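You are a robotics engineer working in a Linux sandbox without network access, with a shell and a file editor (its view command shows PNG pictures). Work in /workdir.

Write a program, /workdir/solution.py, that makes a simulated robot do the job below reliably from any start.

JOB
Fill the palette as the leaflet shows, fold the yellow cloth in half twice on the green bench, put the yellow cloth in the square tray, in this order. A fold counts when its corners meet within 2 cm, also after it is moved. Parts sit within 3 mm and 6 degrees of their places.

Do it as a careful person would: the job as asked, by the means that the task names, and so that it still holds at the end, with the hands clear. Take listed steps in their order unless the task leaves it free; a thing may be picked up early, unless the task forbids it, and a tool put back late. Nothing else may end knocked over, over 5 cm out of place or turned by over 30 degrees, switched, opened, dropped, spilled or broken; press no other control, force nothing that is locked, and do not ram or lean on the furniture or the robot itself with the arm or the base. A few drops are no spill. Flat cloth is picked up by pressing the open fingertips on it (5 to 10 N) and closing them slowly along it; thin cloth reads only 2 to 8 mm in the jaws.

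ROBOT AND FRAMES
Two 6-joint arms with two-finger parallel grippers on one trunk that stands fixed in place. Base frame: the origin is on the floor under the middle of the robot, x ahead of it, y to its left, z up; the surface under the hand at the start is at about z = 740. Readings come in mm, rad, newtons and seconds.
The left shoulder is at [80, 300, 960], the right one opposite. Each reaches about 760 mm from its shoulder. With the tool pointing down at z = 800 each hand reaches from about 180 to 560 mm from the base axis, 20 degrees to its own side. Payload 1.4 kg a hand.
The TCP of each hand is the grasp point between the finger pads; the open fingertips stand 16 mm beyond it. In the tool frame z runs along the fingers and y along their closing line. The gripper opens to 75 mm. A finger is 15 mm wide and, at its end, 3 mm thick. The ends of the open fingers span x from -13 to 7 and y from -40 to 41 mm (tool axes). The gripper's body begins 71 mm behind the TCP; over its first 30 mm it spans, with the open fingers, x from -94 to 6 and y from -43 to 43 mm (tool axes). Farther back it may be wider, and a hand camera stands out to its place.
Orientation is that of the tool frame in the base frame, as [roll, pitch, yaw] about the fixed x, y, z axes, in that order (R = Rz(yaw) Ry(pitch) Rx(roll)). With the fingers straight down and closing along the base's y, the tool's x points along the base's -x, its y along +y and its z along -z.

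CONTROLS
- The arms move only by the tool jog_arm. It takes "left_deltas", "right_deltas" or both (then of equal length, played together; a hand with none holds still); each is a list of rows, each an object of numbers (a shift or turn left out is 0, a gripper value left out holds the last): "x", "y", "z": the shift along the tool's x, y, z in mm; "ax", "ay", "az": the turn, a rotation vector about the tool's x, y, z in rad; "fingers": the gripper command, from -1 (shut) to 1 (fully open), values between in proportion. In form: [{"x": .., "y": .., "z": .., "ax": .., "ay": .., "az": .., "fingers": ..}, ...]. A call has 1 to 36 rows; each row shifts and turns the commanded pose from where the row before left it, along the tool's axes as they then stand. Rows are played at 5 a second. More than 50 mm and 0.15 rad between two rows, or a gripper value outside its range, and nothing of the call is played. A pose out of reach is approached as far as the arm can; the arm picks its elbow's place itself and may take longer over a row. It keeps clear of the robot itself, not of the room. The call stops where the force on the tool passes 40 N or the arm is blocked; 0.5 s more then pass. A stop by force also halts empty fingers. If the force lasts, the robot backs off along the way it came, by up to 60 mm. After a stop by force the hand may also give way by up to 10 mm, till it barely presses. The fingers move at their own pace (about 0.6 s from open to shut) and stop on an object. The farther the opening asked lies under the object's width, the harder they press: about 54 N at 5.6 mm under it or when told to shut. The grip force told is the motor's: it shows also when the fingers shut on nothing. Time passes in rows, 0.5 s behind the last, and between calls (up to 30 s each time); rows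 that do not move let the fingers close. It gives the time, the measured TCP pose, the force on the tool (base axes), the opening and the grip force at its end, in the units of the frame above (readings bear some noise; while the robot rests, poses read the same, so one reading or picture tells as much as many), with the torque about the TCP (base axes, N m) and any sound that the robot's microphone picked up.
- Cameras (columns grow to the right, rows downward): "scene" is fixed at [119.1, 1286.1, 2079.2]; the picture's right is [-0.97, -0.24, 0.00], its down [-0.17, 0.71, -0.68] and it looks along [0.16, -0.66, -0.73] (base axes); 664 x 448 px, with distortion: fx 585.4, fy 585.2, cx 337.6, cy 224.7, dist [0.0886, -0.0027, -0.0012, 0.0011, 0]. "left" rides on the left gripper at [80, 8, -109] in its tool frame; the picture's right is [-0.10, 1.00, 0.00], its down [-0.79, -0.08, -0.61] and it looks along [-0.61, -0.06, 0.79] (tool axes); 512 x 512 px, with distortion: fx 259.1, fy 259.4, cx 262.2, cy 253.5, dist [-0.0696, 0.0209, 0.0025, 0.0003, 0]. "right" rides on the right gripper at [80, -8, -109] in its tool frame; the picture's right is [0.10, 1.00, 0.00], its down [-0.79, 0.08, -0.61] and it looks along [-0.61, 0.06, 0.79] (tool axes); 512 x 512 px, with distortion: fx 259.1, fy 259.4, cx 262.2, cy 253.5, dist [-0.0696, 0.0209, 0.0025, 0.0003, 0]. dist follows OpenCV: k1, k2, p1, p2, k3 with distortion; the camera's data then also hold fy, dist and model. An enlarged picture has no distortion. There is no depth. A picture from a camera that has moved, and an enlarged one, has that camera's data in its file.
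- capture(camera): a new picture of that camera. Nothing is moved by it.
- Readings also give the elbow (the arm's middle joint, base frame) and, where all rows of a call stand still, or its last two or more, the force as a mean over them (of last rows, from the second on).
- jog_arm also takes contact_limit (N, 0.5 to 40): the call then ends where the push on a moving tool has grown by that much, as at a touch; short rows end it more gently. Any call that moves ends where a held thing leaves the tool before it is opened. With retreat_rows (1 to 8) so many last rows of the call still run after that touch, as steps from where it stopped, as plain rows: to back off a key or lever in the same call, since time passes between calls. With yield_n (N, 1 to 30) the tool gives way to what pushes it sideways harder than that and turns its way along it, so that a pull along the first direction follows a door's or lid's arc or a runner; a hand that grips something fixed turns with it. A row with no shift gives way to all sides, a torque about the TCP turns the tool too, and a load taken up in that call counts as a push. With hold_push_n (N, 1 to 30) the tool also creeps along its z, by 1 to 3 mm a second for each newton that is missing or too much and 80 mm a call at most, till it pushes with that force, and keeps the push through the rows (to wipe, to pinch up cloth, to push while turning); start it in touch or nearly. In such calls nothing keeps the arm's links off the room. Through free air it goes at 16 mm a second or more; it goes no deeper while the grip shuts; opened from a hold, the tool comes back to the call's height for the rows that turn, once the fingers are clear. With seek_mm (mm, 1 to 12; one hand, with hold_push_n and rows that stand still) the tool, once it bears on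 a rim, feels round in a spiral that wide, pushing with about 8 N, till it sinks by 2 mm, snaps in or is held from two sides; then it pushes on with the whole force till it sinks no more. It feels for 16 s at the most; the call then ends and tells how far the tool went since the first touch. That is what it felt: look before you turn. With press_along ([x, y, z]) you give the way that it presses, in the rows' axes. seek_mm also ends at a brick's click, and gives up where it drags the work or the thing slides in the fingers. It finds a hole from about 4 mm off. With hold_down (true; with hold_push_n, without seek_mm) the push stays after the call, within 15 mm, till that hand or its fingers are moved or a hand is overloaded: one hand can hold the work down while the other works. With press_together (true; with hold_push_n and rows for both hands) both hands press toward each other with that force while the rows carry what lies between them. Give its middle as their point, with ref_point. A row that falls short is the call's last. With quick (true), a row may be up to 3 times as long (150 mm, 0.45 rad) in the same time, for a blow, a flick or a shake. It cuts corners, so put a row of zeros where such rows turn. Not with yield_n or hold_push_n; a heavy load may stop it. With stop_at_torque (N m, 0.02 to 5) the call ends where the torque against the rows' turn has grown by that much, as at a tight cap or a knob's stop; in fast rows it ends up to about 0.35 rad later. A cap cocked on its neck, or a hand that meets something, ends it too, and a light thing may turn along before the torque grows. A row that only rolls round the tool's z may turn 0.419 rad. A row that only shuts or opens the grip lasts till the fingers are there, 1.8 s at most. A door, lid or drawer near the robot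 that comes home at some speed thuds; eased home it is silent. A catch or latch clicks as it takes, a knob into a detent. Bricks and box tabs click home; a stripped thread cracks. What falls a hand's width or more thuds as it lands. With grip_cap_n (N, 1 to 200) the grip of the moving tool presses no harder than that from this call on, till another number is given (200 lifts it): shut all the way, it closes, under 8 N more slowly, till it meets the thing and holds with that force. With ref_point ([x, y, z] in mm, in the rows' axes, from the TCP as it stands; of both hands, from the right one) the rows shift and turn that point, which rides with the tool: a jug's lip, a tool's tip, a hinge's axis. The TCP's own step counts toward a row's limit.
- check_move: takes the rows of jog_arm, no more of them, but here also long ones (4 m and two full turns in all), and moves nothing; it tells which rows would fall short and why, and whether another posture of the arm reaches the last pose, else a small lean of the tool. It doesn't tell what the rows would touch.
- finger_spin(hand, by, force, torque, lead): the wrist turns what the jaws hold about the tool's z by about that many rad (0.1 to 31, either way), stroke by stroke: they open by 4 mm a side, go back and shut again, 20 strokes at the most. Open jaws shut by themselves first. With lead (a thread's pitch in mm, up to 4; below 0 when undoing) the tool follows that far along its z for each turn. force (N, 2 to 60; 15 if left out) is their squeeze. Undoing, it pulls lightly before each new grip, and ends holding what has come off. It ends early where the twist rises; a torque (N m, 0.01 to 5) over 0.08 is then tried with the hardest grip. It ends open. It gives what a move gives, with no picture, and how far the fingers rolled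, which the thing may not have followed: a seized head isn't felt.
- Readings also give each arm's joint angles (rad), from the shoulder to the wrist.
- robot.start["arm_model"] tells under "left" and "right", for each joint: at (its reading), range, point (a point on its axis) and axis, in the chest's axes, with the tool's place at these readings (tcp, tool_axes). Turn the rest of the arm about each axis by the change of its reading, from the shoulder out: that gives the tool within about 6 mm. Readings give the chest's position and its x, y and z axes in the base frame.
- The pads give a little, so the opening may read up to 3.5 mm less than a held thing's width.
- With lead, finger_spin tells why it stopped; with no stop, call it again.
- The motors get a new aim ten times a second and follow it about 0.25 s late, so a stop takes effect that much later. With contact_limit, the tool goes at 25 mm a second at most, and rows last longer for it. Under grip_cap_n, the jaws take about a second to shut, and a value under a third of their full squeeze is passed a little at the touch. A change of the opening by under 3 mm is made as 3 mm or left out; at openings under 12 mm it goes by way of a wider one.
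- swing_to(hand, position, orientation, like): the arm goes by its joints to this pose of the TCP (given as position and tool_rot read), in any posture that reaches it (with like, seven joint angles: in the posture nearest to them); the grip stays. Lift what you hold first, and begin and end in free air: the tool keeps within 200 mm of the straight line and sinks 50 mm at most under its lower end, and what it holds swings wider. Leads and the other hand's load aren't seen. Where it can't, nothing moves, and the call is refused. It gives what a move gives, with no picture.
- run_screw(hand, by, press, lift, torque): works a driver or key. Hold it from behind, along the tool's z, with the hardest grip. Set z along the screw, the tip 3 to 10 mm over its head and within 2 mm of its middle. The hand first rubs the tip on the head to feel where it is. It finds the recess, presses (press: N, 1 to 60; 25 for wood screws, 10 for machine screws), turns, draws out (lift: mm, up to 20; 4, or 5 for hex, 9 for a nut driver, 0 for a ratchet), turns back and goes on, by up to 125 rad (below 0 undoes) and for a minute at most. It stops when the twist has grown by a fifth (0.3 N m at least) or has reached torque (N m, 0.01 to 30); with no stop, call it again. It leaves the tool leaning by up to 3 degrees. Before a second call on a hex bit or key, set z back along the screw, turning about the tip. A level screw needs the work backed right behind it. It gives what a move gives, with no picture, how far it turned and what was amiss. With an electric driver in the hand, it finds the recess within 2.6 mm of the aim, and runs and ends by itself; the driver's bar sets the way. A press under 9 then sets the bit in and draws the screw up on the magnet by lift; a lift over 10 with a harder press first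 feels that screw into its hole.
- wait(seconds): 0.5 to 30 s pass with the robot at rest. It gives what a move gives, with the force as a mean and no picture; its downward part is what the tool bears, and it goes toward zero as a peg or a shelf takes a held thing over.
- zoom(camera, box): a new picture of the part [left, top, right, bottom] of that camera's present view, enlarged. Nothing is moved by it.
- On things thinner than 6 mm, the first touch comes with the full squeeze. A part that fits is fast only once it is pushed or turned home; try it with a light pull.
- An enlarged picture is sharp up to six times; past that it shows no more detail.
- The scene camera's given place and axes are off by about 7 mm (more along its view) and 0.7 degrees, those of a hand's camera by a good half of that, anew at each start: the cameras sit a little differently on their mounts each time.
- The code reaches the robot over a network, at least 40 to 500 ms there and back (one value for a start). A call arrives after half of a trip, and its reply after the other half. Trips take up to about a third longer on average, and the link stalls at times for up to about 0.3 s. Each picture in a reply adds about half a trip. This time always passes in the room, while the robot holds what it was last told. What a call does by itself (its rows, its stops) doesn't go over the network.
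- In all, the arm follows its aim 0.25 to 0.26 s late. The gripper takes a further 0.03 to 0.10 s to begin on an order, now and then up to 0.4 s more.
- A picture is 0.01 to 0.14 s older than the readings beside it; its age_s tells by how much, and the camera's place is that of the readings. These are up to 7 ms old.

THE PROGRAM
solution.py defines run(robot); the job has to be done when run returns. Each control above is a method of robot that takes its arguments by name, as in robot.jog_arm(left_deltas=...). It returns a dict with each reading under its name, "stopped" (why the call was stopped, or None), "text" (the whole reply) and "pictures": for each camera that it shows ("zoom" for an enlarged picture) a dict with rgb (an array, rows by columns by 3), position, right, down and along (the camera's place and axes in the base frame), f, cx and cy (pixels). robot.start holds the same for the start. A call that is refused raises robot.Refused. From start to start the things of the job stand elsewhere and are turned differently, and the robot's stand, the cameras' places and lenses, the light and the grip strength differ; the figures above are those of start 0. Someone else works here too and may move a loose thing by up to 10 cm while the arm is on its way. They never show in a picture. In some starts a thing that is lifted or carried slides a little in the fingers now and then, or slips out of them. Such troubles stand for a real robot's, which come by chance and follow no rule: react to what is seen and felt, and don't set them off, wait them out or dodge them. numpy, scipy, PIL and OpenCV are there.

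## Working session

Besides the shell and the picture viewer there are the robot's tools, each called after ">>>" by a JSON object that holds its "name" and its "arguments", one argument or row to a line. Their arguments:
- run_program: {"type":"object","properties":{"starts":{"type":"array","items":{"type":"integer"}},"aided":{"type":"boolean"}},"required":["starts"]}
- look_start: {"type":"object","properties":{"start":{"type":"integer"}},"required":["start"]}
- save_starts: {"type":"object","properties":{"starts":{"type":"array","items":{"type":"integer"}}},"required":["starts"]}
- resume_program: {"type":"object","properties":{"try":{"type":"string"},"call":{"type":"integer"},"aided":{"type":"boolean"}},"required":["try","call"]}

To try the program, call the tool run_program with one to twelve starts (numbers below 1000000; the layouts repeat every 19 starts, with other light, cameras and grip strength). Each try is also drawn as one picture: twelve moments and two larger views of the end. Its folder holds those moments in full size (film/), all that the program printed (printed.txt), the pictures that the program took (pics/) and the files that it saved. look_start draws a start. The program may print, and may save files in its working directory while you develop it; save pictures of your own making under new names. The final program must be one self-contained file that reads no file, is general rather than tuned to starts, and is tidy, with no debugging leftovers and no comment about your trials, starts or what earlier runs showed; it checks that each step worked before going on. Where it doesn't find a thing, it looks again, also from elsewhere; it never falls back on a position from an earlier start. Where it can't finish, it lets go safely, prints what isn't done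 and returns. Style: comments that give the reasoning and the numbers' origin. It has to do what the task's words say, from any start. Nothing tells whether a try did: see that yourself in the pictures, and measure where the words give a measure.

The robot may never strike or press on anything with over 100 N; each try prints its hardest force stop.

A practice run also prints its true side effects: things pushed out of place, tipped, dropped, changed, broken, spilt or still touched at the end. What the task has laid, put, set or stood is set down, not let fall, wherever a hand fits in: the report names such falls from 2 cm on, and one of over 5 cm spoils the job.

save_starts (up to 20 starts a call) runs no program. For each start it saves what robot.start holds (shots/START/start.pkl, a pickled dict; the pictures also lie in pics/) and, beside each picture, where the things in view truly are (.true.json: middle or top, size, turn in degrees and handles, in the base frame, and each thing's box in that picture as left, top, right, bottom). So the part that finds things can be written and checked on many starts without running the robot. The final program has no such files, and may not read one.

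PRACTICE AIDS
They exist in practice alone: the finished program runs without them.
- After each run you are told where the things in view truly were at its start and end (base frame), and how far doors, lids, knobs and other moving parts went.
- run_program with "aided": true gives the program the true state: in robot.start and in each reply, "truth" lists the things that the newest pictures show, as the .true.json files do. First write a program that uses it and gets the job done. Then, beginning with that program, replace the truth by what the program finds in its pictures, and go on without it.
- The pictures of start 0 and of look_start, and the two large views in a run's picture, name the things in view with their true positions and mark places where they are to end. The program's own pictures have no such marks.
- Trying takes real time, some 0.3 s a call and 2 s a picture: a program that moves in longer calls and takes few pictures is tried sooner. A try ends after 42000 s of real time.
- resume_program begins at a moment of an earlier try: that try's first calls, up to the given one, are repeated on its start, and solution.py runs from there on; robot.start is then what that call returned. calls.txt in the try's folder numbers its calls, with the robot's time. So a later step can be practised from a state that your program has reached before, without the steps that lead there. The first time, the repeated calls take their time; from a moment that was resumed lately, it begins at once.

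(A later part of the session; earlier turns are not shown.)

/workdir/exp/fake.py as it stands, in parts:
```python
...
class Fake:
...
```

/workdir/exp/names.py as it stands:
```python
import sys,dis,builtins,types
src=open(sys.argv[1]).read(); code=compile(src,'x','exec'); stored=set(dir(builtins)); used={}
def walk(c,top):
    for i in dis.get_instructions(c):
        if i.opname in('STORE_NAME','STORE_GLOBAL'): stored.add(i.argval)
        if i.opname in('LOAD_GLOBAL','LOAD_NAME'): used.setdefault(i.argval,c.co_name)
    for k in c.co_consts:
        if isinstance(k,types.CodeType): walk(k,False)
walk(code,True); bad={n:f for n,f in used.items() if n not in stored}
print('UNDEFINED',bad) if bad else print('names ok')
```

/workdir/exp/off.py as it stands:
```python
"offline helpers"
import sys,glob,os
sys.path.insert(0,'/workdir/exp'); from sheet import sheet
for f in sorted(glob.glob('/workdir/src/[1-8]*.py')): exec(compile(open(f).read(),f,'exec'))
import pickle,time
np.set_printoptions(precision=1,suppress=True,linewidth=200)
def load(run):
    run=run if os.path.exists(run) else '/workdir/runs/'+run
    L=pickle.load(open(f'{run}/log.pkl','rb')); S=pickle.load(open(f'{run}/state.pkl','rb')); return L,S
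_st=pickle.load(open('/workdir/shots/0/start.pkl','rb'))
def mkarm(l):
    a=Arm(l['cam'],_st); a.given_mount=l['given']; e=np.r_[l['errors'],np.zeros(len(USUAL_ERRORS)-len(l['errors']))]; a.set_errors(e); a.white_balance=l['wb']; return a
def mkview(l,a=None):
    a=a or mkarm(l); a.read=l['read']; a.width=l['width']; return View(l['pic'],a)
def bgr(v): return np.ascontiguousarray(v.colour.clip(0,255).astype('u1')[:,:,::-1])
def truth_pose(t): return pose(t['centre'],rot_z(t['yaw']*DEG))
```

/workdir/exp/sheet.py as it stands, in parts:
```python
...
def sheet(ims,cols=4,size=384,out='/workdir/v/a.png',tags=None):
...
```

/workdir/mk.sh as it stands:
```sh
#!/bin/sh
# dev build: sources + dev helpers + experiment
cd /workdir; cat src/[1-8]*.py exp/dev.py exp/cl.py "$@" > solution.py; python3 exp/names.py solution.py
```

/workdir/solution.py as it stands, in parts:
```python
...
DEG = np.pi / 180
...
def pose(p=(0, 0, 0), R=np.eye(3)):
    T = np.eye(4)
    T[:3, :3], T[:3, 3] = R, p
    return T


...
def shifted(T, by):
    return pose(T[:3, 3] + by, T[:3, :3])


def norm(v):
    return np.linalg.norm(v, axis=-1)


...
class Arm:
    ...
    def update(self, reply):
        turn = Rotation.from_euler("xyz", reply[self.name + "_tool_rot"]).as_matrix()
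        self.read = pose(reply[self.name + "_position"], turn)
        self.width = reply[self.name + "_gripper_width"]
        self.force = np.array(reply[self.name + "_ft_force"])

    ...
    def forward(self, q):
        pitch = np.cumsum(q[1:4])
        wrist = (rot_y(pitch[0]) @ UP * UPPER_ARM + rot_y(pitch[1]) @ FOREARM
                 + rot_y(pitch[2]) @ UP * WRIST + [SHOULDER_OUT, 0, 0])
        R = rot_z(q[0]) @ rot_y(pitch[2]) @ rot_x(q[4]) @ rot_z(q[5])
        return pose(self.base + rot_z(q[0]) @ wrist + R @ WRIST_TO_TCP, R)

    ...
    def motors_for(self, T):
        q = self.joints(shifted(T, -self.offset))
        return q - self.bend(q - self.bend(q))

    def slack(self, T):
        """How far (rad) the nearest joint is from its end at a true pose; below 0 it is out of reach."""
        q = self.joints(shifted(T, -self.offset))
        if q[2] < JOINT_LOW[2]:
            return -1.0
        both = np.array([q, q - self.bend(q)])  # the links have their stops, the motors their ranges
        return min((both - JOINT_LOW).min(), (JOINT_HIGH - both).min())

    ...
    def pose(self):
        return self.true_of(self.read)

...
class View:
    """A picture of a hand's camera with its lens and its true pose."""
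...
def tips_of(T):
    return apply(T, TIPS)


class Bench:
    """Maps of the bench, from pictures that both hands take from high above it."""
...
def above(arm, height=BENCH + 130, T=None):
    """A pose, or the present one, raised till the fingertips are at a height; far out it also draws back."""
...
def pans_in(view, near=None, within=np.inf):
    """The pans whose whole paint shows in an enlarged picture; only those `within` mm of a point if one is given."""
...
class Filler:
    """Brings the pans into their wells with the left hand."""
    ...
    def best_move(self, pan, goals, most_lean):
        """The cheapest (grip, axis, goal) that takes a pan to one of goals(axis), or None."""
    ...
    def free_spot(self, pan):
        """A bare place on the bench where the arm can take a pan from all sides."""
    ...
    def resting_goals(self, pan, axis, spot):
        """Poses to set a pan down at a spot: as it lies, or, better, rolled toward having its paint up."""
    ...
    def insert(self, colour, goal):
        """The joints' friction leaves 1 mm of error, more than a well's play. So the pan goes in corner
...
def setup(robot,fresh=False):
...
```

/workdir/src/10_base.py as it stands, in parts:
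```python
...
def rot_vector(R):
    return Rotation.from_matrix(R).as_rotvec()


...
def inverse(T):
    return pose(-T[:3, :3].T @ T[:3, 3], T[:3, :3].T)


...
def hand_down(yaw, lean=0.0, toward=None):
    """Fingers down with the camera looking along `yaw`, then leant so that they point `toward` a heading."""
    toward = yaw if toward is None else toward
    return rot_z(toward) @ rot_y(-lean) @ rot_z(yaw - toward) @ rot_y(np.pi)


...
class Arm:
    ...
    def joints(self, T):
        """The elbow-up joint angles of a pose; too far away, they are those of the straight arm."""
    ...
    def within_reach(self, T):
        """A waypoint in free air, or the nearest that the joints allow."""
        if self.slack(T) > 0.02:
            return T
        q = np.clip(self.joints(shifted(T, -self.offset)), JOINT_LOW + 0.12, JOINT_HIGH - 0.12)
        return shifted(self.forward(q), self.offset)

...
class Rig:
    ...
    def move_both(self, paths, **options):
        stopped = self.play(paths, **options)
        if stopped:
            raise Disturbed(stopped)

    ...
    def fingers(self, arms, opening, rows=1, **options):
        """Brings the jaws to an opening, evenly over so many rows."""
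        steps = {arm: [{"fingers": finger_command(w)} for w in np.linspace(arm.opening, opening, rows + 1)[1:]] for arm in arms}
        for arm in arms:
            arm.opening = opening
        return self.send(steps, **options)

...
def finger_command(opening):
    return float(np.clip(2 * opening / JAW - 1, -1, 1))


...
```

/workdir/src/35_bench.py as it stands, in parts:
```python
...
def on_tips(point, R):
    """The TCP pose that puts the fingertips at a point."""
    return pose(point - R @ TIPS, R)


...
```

```bash
cd /workdir && grep "^1\(6[5-9]\|7\|8\)" runs/026_start3/trace.txt | awk '$1>160' | cut -c1-100; cat runs/026_start3/printed.txt | head; python3 - <<'E'
exec(open('/workdir/exp/off.py').read())
L,S=load('026_start3'); np.set_printoptions(precision=2); l=L[47]; a=mkarm(l); print(a.joints(l['read']),l['read'])
import glob,cv2
fs=sorted(glob.glob('runs/026_start3/film/*')); print([f.split('/')[-1] for f in fs])
sheet([cv2.imread(f) for f in fs[-5:]],3,520)
E
```

```text
165 green 214.3 [270.1, 409.1, 798.3] [234.5, -518.5, 1003.4] 44.1 74.9 -1.1 -0.6 [[390.0, 145.0, 74
169 green 222.8 [553.2, 297.4, 798.5] [234.6, -518.5, 1003.4] 36.1 74.9 0.9 -0.2 [[390.0, 145.0, 741
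172 green 224.9 [553.8, 295.5, 798.0] [234.5, -518.5, 1003.4] 48.3 74.9 0.5 0.3 [[390.0, 145.0, 741.
173 green 226.2 [586.8, 296.2, 812.4] [234.6, -518.5, 1003.4] 48.3 74.9 -2.5 -0.3 [[390.0, 145.0, 74
174 stock 227.8 [572.0, 294.9, 783.6] [234.5, -518.6, 1003.4] 48.3 74.9 0.7 1.1 [[390.0, 145.0, 741.
175 stock 228.9 [557.1, 293.1, 765.5] [234.6, -518.6, 1003.4] 59.7 74.9 1.0 0.8 [[390.0, 145.0, 741.
176 stock 230.0 [557.4, 293.8, 766.8] [234.6, -518.6, 1003.4] 60.0 74.9 -0.7 0.3 [[390.0, 145.0, 741
177 stock 231.1 [564.8, 292.2, 765.5] [234.5, -518.6, 1003.4] 60.0 74.9 -0.9 -0.5 [[390.0, 145.0, 74
178 stock 232.2 [558.0, 291.9, 774.4] [234.5, -518.6, 1003.4] 71.1 74.9 -0.8 0.1 [[390.0, 145.0, 741
179 stock 233.5 [583.8, 293.5, 813.7] [234.5, -518.6, 1003.4] 71.1 74.9 -1.5 -0.2 [[390.0, 145.0, 74
180 stock 234.7 [578.2, 293.2, 787.7] [234.5, -518.6, 1003.4] 71.1 74.9 0.6 0.3 [[390.0, 145.0, 741.
182 stock 235.6 [571.0, 293.1, 788.7] [234.5, -518.6, 1003.4] 74.9 74.9 -1.6 0.8 [[390.0, 145.0, 741
183 stock 236.9 [582.5, 294.0, 821.5] [234.5, -518.6, 1003.4] 74.9 74.9 -0.2 0.0 [[390.0, 145.0, 741
184 room 238.1 [579.6, 294.5, 844.3] [234.6, -518.6, 1003.4] 74.9 74.9 -6.7 -0.4 [[390.0, 145.0, 741
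185 room 243.1 [345.3, 319.1, 1022.9] [245.5, -284.0, 1016.0] 74.9 74.9 2.0 -0.2 [[390.0, 145.0, 741
pans 5 KeyboardInterrupt('watchdog troubles') [('fill', 1462), ('recover', 1416), ('let_go', 1369)]
EXC Disturbed('the hand fell short') [('main', 2119), ('make_room', 1736), ('survey', 833), ('move_both', 290)]
real 1008 243.1
[0.03 1.26 0.58 1.3  0.24 0.59] [[ -0.84   0.54   0.01 548.59]
 [  0.52   0.82  -0.24 296.39]
 [ -0.14  -0.2   -0.97 794.31]
 [  0.     0.     0.     1.  ]]
['00_0s.png', '01_26s.png', '02_43s.png', '03_70s.png', '04_88s.png', '05_104s.png', '06_115s.png', '07_138s.png', '08_157s.png', '09_185s.png', '10_206s.png', '11_243s.png']
```

View /workdir/v/a.png

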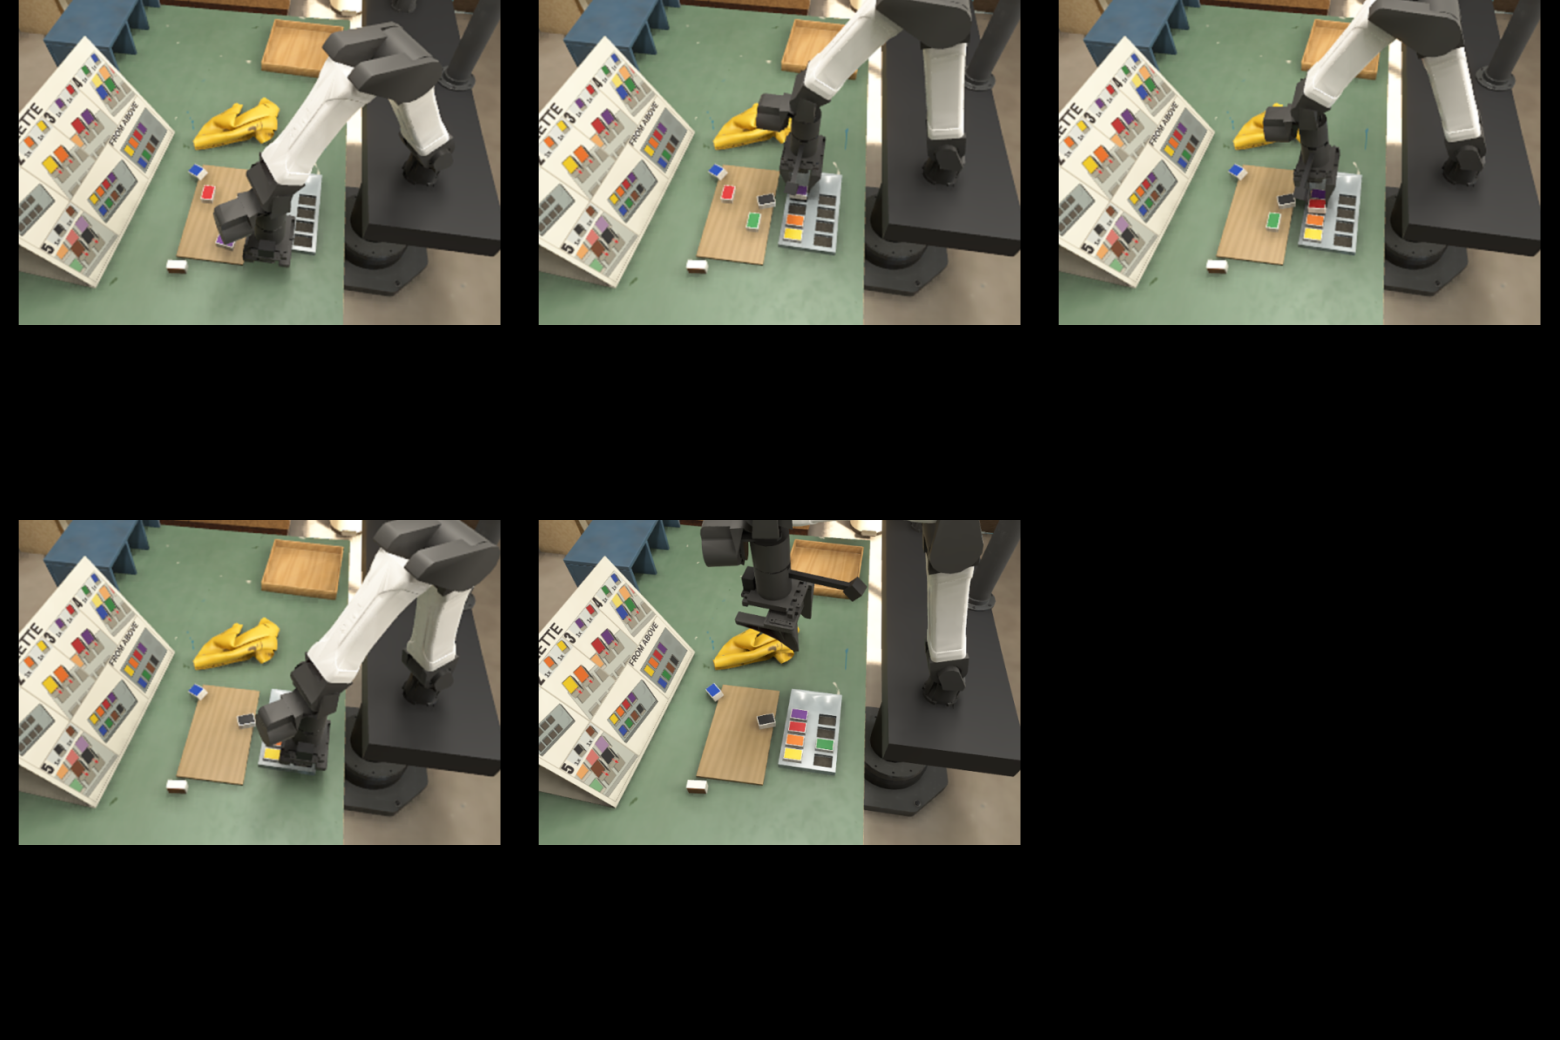

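```bash
cd /workdir && cat > exp/pp.py <<'E'
"offline Filler rebuilt from a run's first stock-taking"
import sys,os; sys.path.insert(0,'/workdir/exp'); from fake import *
_G={}; exec(compile(open('/workdir/solution.py').read(),'solution.py','exec'),_G)
globals().update({k:v for k,v in _G.items() if not k.startswith('_')})
def rebuild(run,n):
    os.makedirs(f'/tmp/f/099_start{n}',exist_ok=True); os.chdir(f'/tmp/f/099_start{n}'); _G['START']=n
    fk=Fake(n,_G); rig,pal=setup(fk); fk.rig=rig; LIMIT[:]=[1e5,100,1e5]
    L=pickle.load(open(f'/workdir/runs/{run}_start{n}/log.pkl','rb'))
    def mk(l):
        a=getattr(rig,l['cam']); r,w=a.read,a.width; a.read=l['read']; a.width=l['width']; v=View(l['pic'],a); a.read,a.width=r,w; return v
    F=Filler(rig,pal); F.bench=Bench([mk(l) for l in L[:6]],pal); TRUTH.update(L[5]['truth'])
    return F,L,mk
def seen_pans(L,mk):
    out=[]
    for l in L[6:]:
        if l['tag']!='stock': break
        out+=[p for p in pans_in(mk(l)) if all(norm(p.middle-o.middle)>15 for o in out)]
    return out
E
cat > /tmp/a.py <<'E'
exec(open('/workdir/exp/pp.py').read()); np.set_printoptions(precision=2)
F,L,mk=rebuild('026',3); F.loose=[p for p in seen_pans(L,mk) if p.hue in('blue','black')]; a=F.arm
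p=[p for p in F.loose if p.hue=='blue'][0]; spot=F.free_spot(p); grip,axis,goal=F.best_move(p,lambda ax:F.resting_goals(p,ax,spot),0.7)
for h in (0,14,24,30): T=shifted(p.pose@grip,p.up*h); print(h,T[:3,3],a.slack(T),a.motors_for(T),a.forward(a.motors_for(T))[:3,3])
print(p.up,(p.pose@grip)[:3,2],a.errors[:9]/DEG)
a.read=L[47]['read']; T=above(a,tips_of(a.pose)[2]+26,a.pose); print(a.pose[:3,3],T[:3,3],a.slack(T),a.motors_for(T),a.forward(a.motors_for(T))[:3,3])
E
python3 /tmp/a.py; for n in 1{68,69,70,71,72,73}; do grep "^$n " runs/026_start3/calls.txt; done; for f in $(ls runs/026_start3/pics/*.json | grep -v true | tail -2); do cat $f | tr -d ' \n' | cut -c1-200; echo; done
```

```text
0 [544.21 296.24 773.49] 0.31353998778873193 [0.02 1.21 0.75 1.16 0.24 0.59] [543.42 293.92 772.33]
14 [550.   296.49 786.23] 0.2269320385965281 [0.02 1.25 0.63 1.25 0.24 0.59] [549.01 294.13 785.19]
24 [554.13 296.67 795.34] 0.14757581021737365 [0.02 1.29 0.51 1.33 0.24 0.59] [552.94 294.27 794.36]
30 [556.61 296.78 800.8 ] 0.07880536308810626 [0.02 1.34 0.39 1.4  0.24 0.59] [555.24 294.35 799.85]
[0.41 0.02 0.91] [-0.04 -0.26 -0.97] [ 0.47 -0.41  0.63  3.02  0.99 -1.27  0.53  0.11  0.98]
[549.74 298.68 795.45] [549.74 298.68 821.45] 0.06756250642777317 [0.03 1.26 0.46 1.41 0.24 0.59] [548.27 296.39 820.3 ]
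168 215.3 s zoom
169 222.8 s jog_arm
170 222.9 s zoom
171 223.2 s zoom
172 224.9 s jog_arm
173 226.2 s jog_arm
{"position":[484.5,371.1,887.1],"right":[0.6154,0.767,-0.1819],"down":[0.615,-0.3228,0.7194],"along":[0.4931,-0.5546,-0.6703],"f":1057.8,"cx":280.1,"cy":477.2,"age_s":0.046}

{"position":[484.4,371.1,887.0],"right":[0.6153,0.767,-0.182],"down":[0.6152,-0.3227,0.7193],"along":[0.493,-0.5546,-0.6704],"f":1044.7,"cx":260.9,"cy":437.3,"age_s":0.026}
```

```bash
cd /workdir && cat > exp/p3.py <<'E'
def main(rig,pal):
    L,R=rig.arms; rig.move_both({a:[pose([300,a.side*300,900],hand_down(0))] for a in rig.arms})
    def ok(goals,opening):
        rows={}
        for a,T in goals.items():
            q=a.motors_for(T); chain=[a.aim,a.forward(a.motors_for(a.within_reach(shifted(T,[40,a.side*40,60])))),a.forward(q)]
            rows[a.name+'_deltas']=[dict(zip(("x","y","z","ax","ay","az","fingers"),map(float,[*d[:3,3],*rot_vector(d[:3,:3]),finger_command(opening)]))) for d in [inverse(p)@n for p,n in zip(chain,chain[1:])]]
        t=rig.robot.r.check_move(**rows)['text']; return 'short' not in t,t
    def least(f,lo,hi):
        if not f(hi)[0]: return 'no '+f(hi)[1][:150]
        while hi-lo>1.5:
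            m=(lo+hi)/2
            if f(m)[0]: hi=m
            else: lo=m
        return round(hi)
    for w in (43,75):
        rig.fingers(rig.arms,w)
        for y,yaw in ((222,-90),(222,90),(397,90),(397,-83),(497,90)):
            print('well',w,y,yaw,least(lambda x:ok({L:on_tips(np.array([x,y,749.]),hand_down(yaw*DEG))},w),180,260))
    rig.fingers(rig.arms,36)
    for x in (285,430):
      for lean in (0,.1,.2,.3):
        print('pair',x,lean,least(lambda h:ok({a:on_tips(np.array([x,a.side*h,742.]),hand_down(-a.side*np.pi/2,lean)) for a in rig.arms},36),50,150))
    for y in (-100,0,100):
        print('trunk',y,[least(lambda x:ok({L:on_tips(np.array([x,y,745.]),hand_down(yaw*DEG))},36),180,340) for yaw in (-135,-90,-45,0,45)])
E
./mk.sh exp/p3.py
```

```text
UNDEFINED {'DEV_HEM': 'fold_once', 'DEV_FOLD2': 'fold_again', 'DEV_RIM': 'fold_again', 'DEV_TILT': 'fold_again', 'DEV_BOTH': 'fold_again', 'DEV_ARCS': 'fold_again', 'DEV_TARGET': 'fold_again', 'DEV_EDGE': 'put_in_tray', 'DEV_HIGH': 'put_in_tray'}
```

>>> {"name": "run_program", "arguments": {
  "starts": [7],
  "aided": true
}}

```text
start 7: the program ran to its end; ended at 116 s after 258 calls; force stops 0; side effects: none; picture: runs/027_start7/film.png
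truly, at the start (base frame, mm): china palette middle [255.0, 320.0, 748.0], turned -90.0 degrees; yellow paint pan middle [425.0, 325.0, 758.0], turned -51.0 degrees; orange paint pan middle [317.0, 171.0, 749.0], turned -30.0 degrees; red paint pan middle [441.0, 168.0, 749.0], turned -30.0 degrees; purple paint pan middle [347.0, 429.0, 758.0], turned 177.0 degrees; blue paint pan middle [531.0, 336.0, 749.0], turned 86.0 degrees; green paint pan middle [367.0, 355.0, 758.0], turned 16.0 degrees; brown paint pan middle [484.0, 436.0, 758.0], turned -150.0 degrees; black paint pan middle [384.0, 149.0, 749.0], turned -83.0 degrees; yellow cloth middle [395.0, 17.0, 760.0], its own corners [[338.0, 48.0, 741.0], [375.0, -58.0, 741.0], [427.0, -63.0, 742.0], [515.0, 122.0, 741.0]], 28% lying open; green bench top [550.0, 250.0, 740.0], turned -90.0 degrees; square tray top [301.0, -227.0, 745.0], turned -81.0 degrees; square tray middle [301.0, -227.0, 755.0], turned -81.0 degrees; pan board middle [413.0, 334.0, 744.0], turned -91.0 degrees
truly, at the end (base frame, mm): china palette middle [255.0, 320.0, 748.0], turned -90.0 degrees; yellow paint pan middle [425.0, 325.0, 758.0], turned -51.0 degrees; orange paint pan middle [317.0, 171.0, 749.0], turned -30.0 degrees; purple paint pan middle [347.0, 429.0, 758.0], turned 177.0 degrees; blue paint pan middle [531.0, 336.0, 749.0], turned 86.0 degrees; green paint pan middle [367.0, 355.0, 758.0], turned 16.0 degrees; brown paint pan middle [484.0, 436.0, 758.0], turned -150.0 degrees; black paint pan middle [384.0, 149.0, 749.0], turned -83.0 degrees; yellow cloth middle [395.0, 17.0, 760.0], its own corners [[338.0, 48.0, 741.0], [375.0, -58.0, 741.0], [427.0, -63.0, 742.0], [515.0, 122.0, 741.0]], 28% lying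 open; green bench top [550.0, 250.0, 740.0], turned -90.0 degrees; square tray top [301.0, -227.0, 745.0], turned -81.0 degrees; square tray middle [301.0, -227.0, 755.0], turned -81.0 degrees; pan board middle [413.0, 334.0, 744.0], turned -91.0 degrees; palette leaflet middle [720.0, 333.0, 873.0], turned -94.0 degrees
well 43 222 -90 221
well 43 222 90 218
well 43 397 90 219
well 43 397 -83 214
well 43 497 90 181
well 75 222 -90 236
well 75 222 90 234
well 75 397 90 234
well 75 397 -83 229
well 75 497 90 181
pair 285 0 131
pair 285 0.1 113
pair 285 0.2 94
pair 285 0.3 75
pair 430 0 120
pair 430 0.1 103
pair 430 0.2 83
pair 430 0.3 65
trunk -100 [272, 224, 212, 185, 210]
trunk 0 [271, 222, 210, 184, 209]
trunk 100 [270, 221, 209, 181, 206]
real 395 36.8
```

```bash
cd /workdir; ls; wc -l src/*.py exp/dev.py exp/cl.py exp/e15.py; cat mk.sh
```

```text
__pycache__
cal
exp
mk.sh
pics
runs
shots
solution.py
src
start0
v
   336 src/10_base.py
   163 src/20_view.py
   244 src/30_calib.py
   191 src/35_bench.py
   225 src/40_pans.py
   315 src/45_fill.py
    50 src/50_tray.py
   159 src/60_clothsee.py
   295 src/70_fold.py
    79 exp/dev.py
    28 exp/cl.py
    63 exp/e15.py
  2148 total
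#!/bin/sh
# dev build: sources + dev helpers + experiment
cd /workdir; cat src/[1-8]*.py exp/dev.py exp/cl.py "$@" > solution.py; python3 exp/names.py solution.py
```

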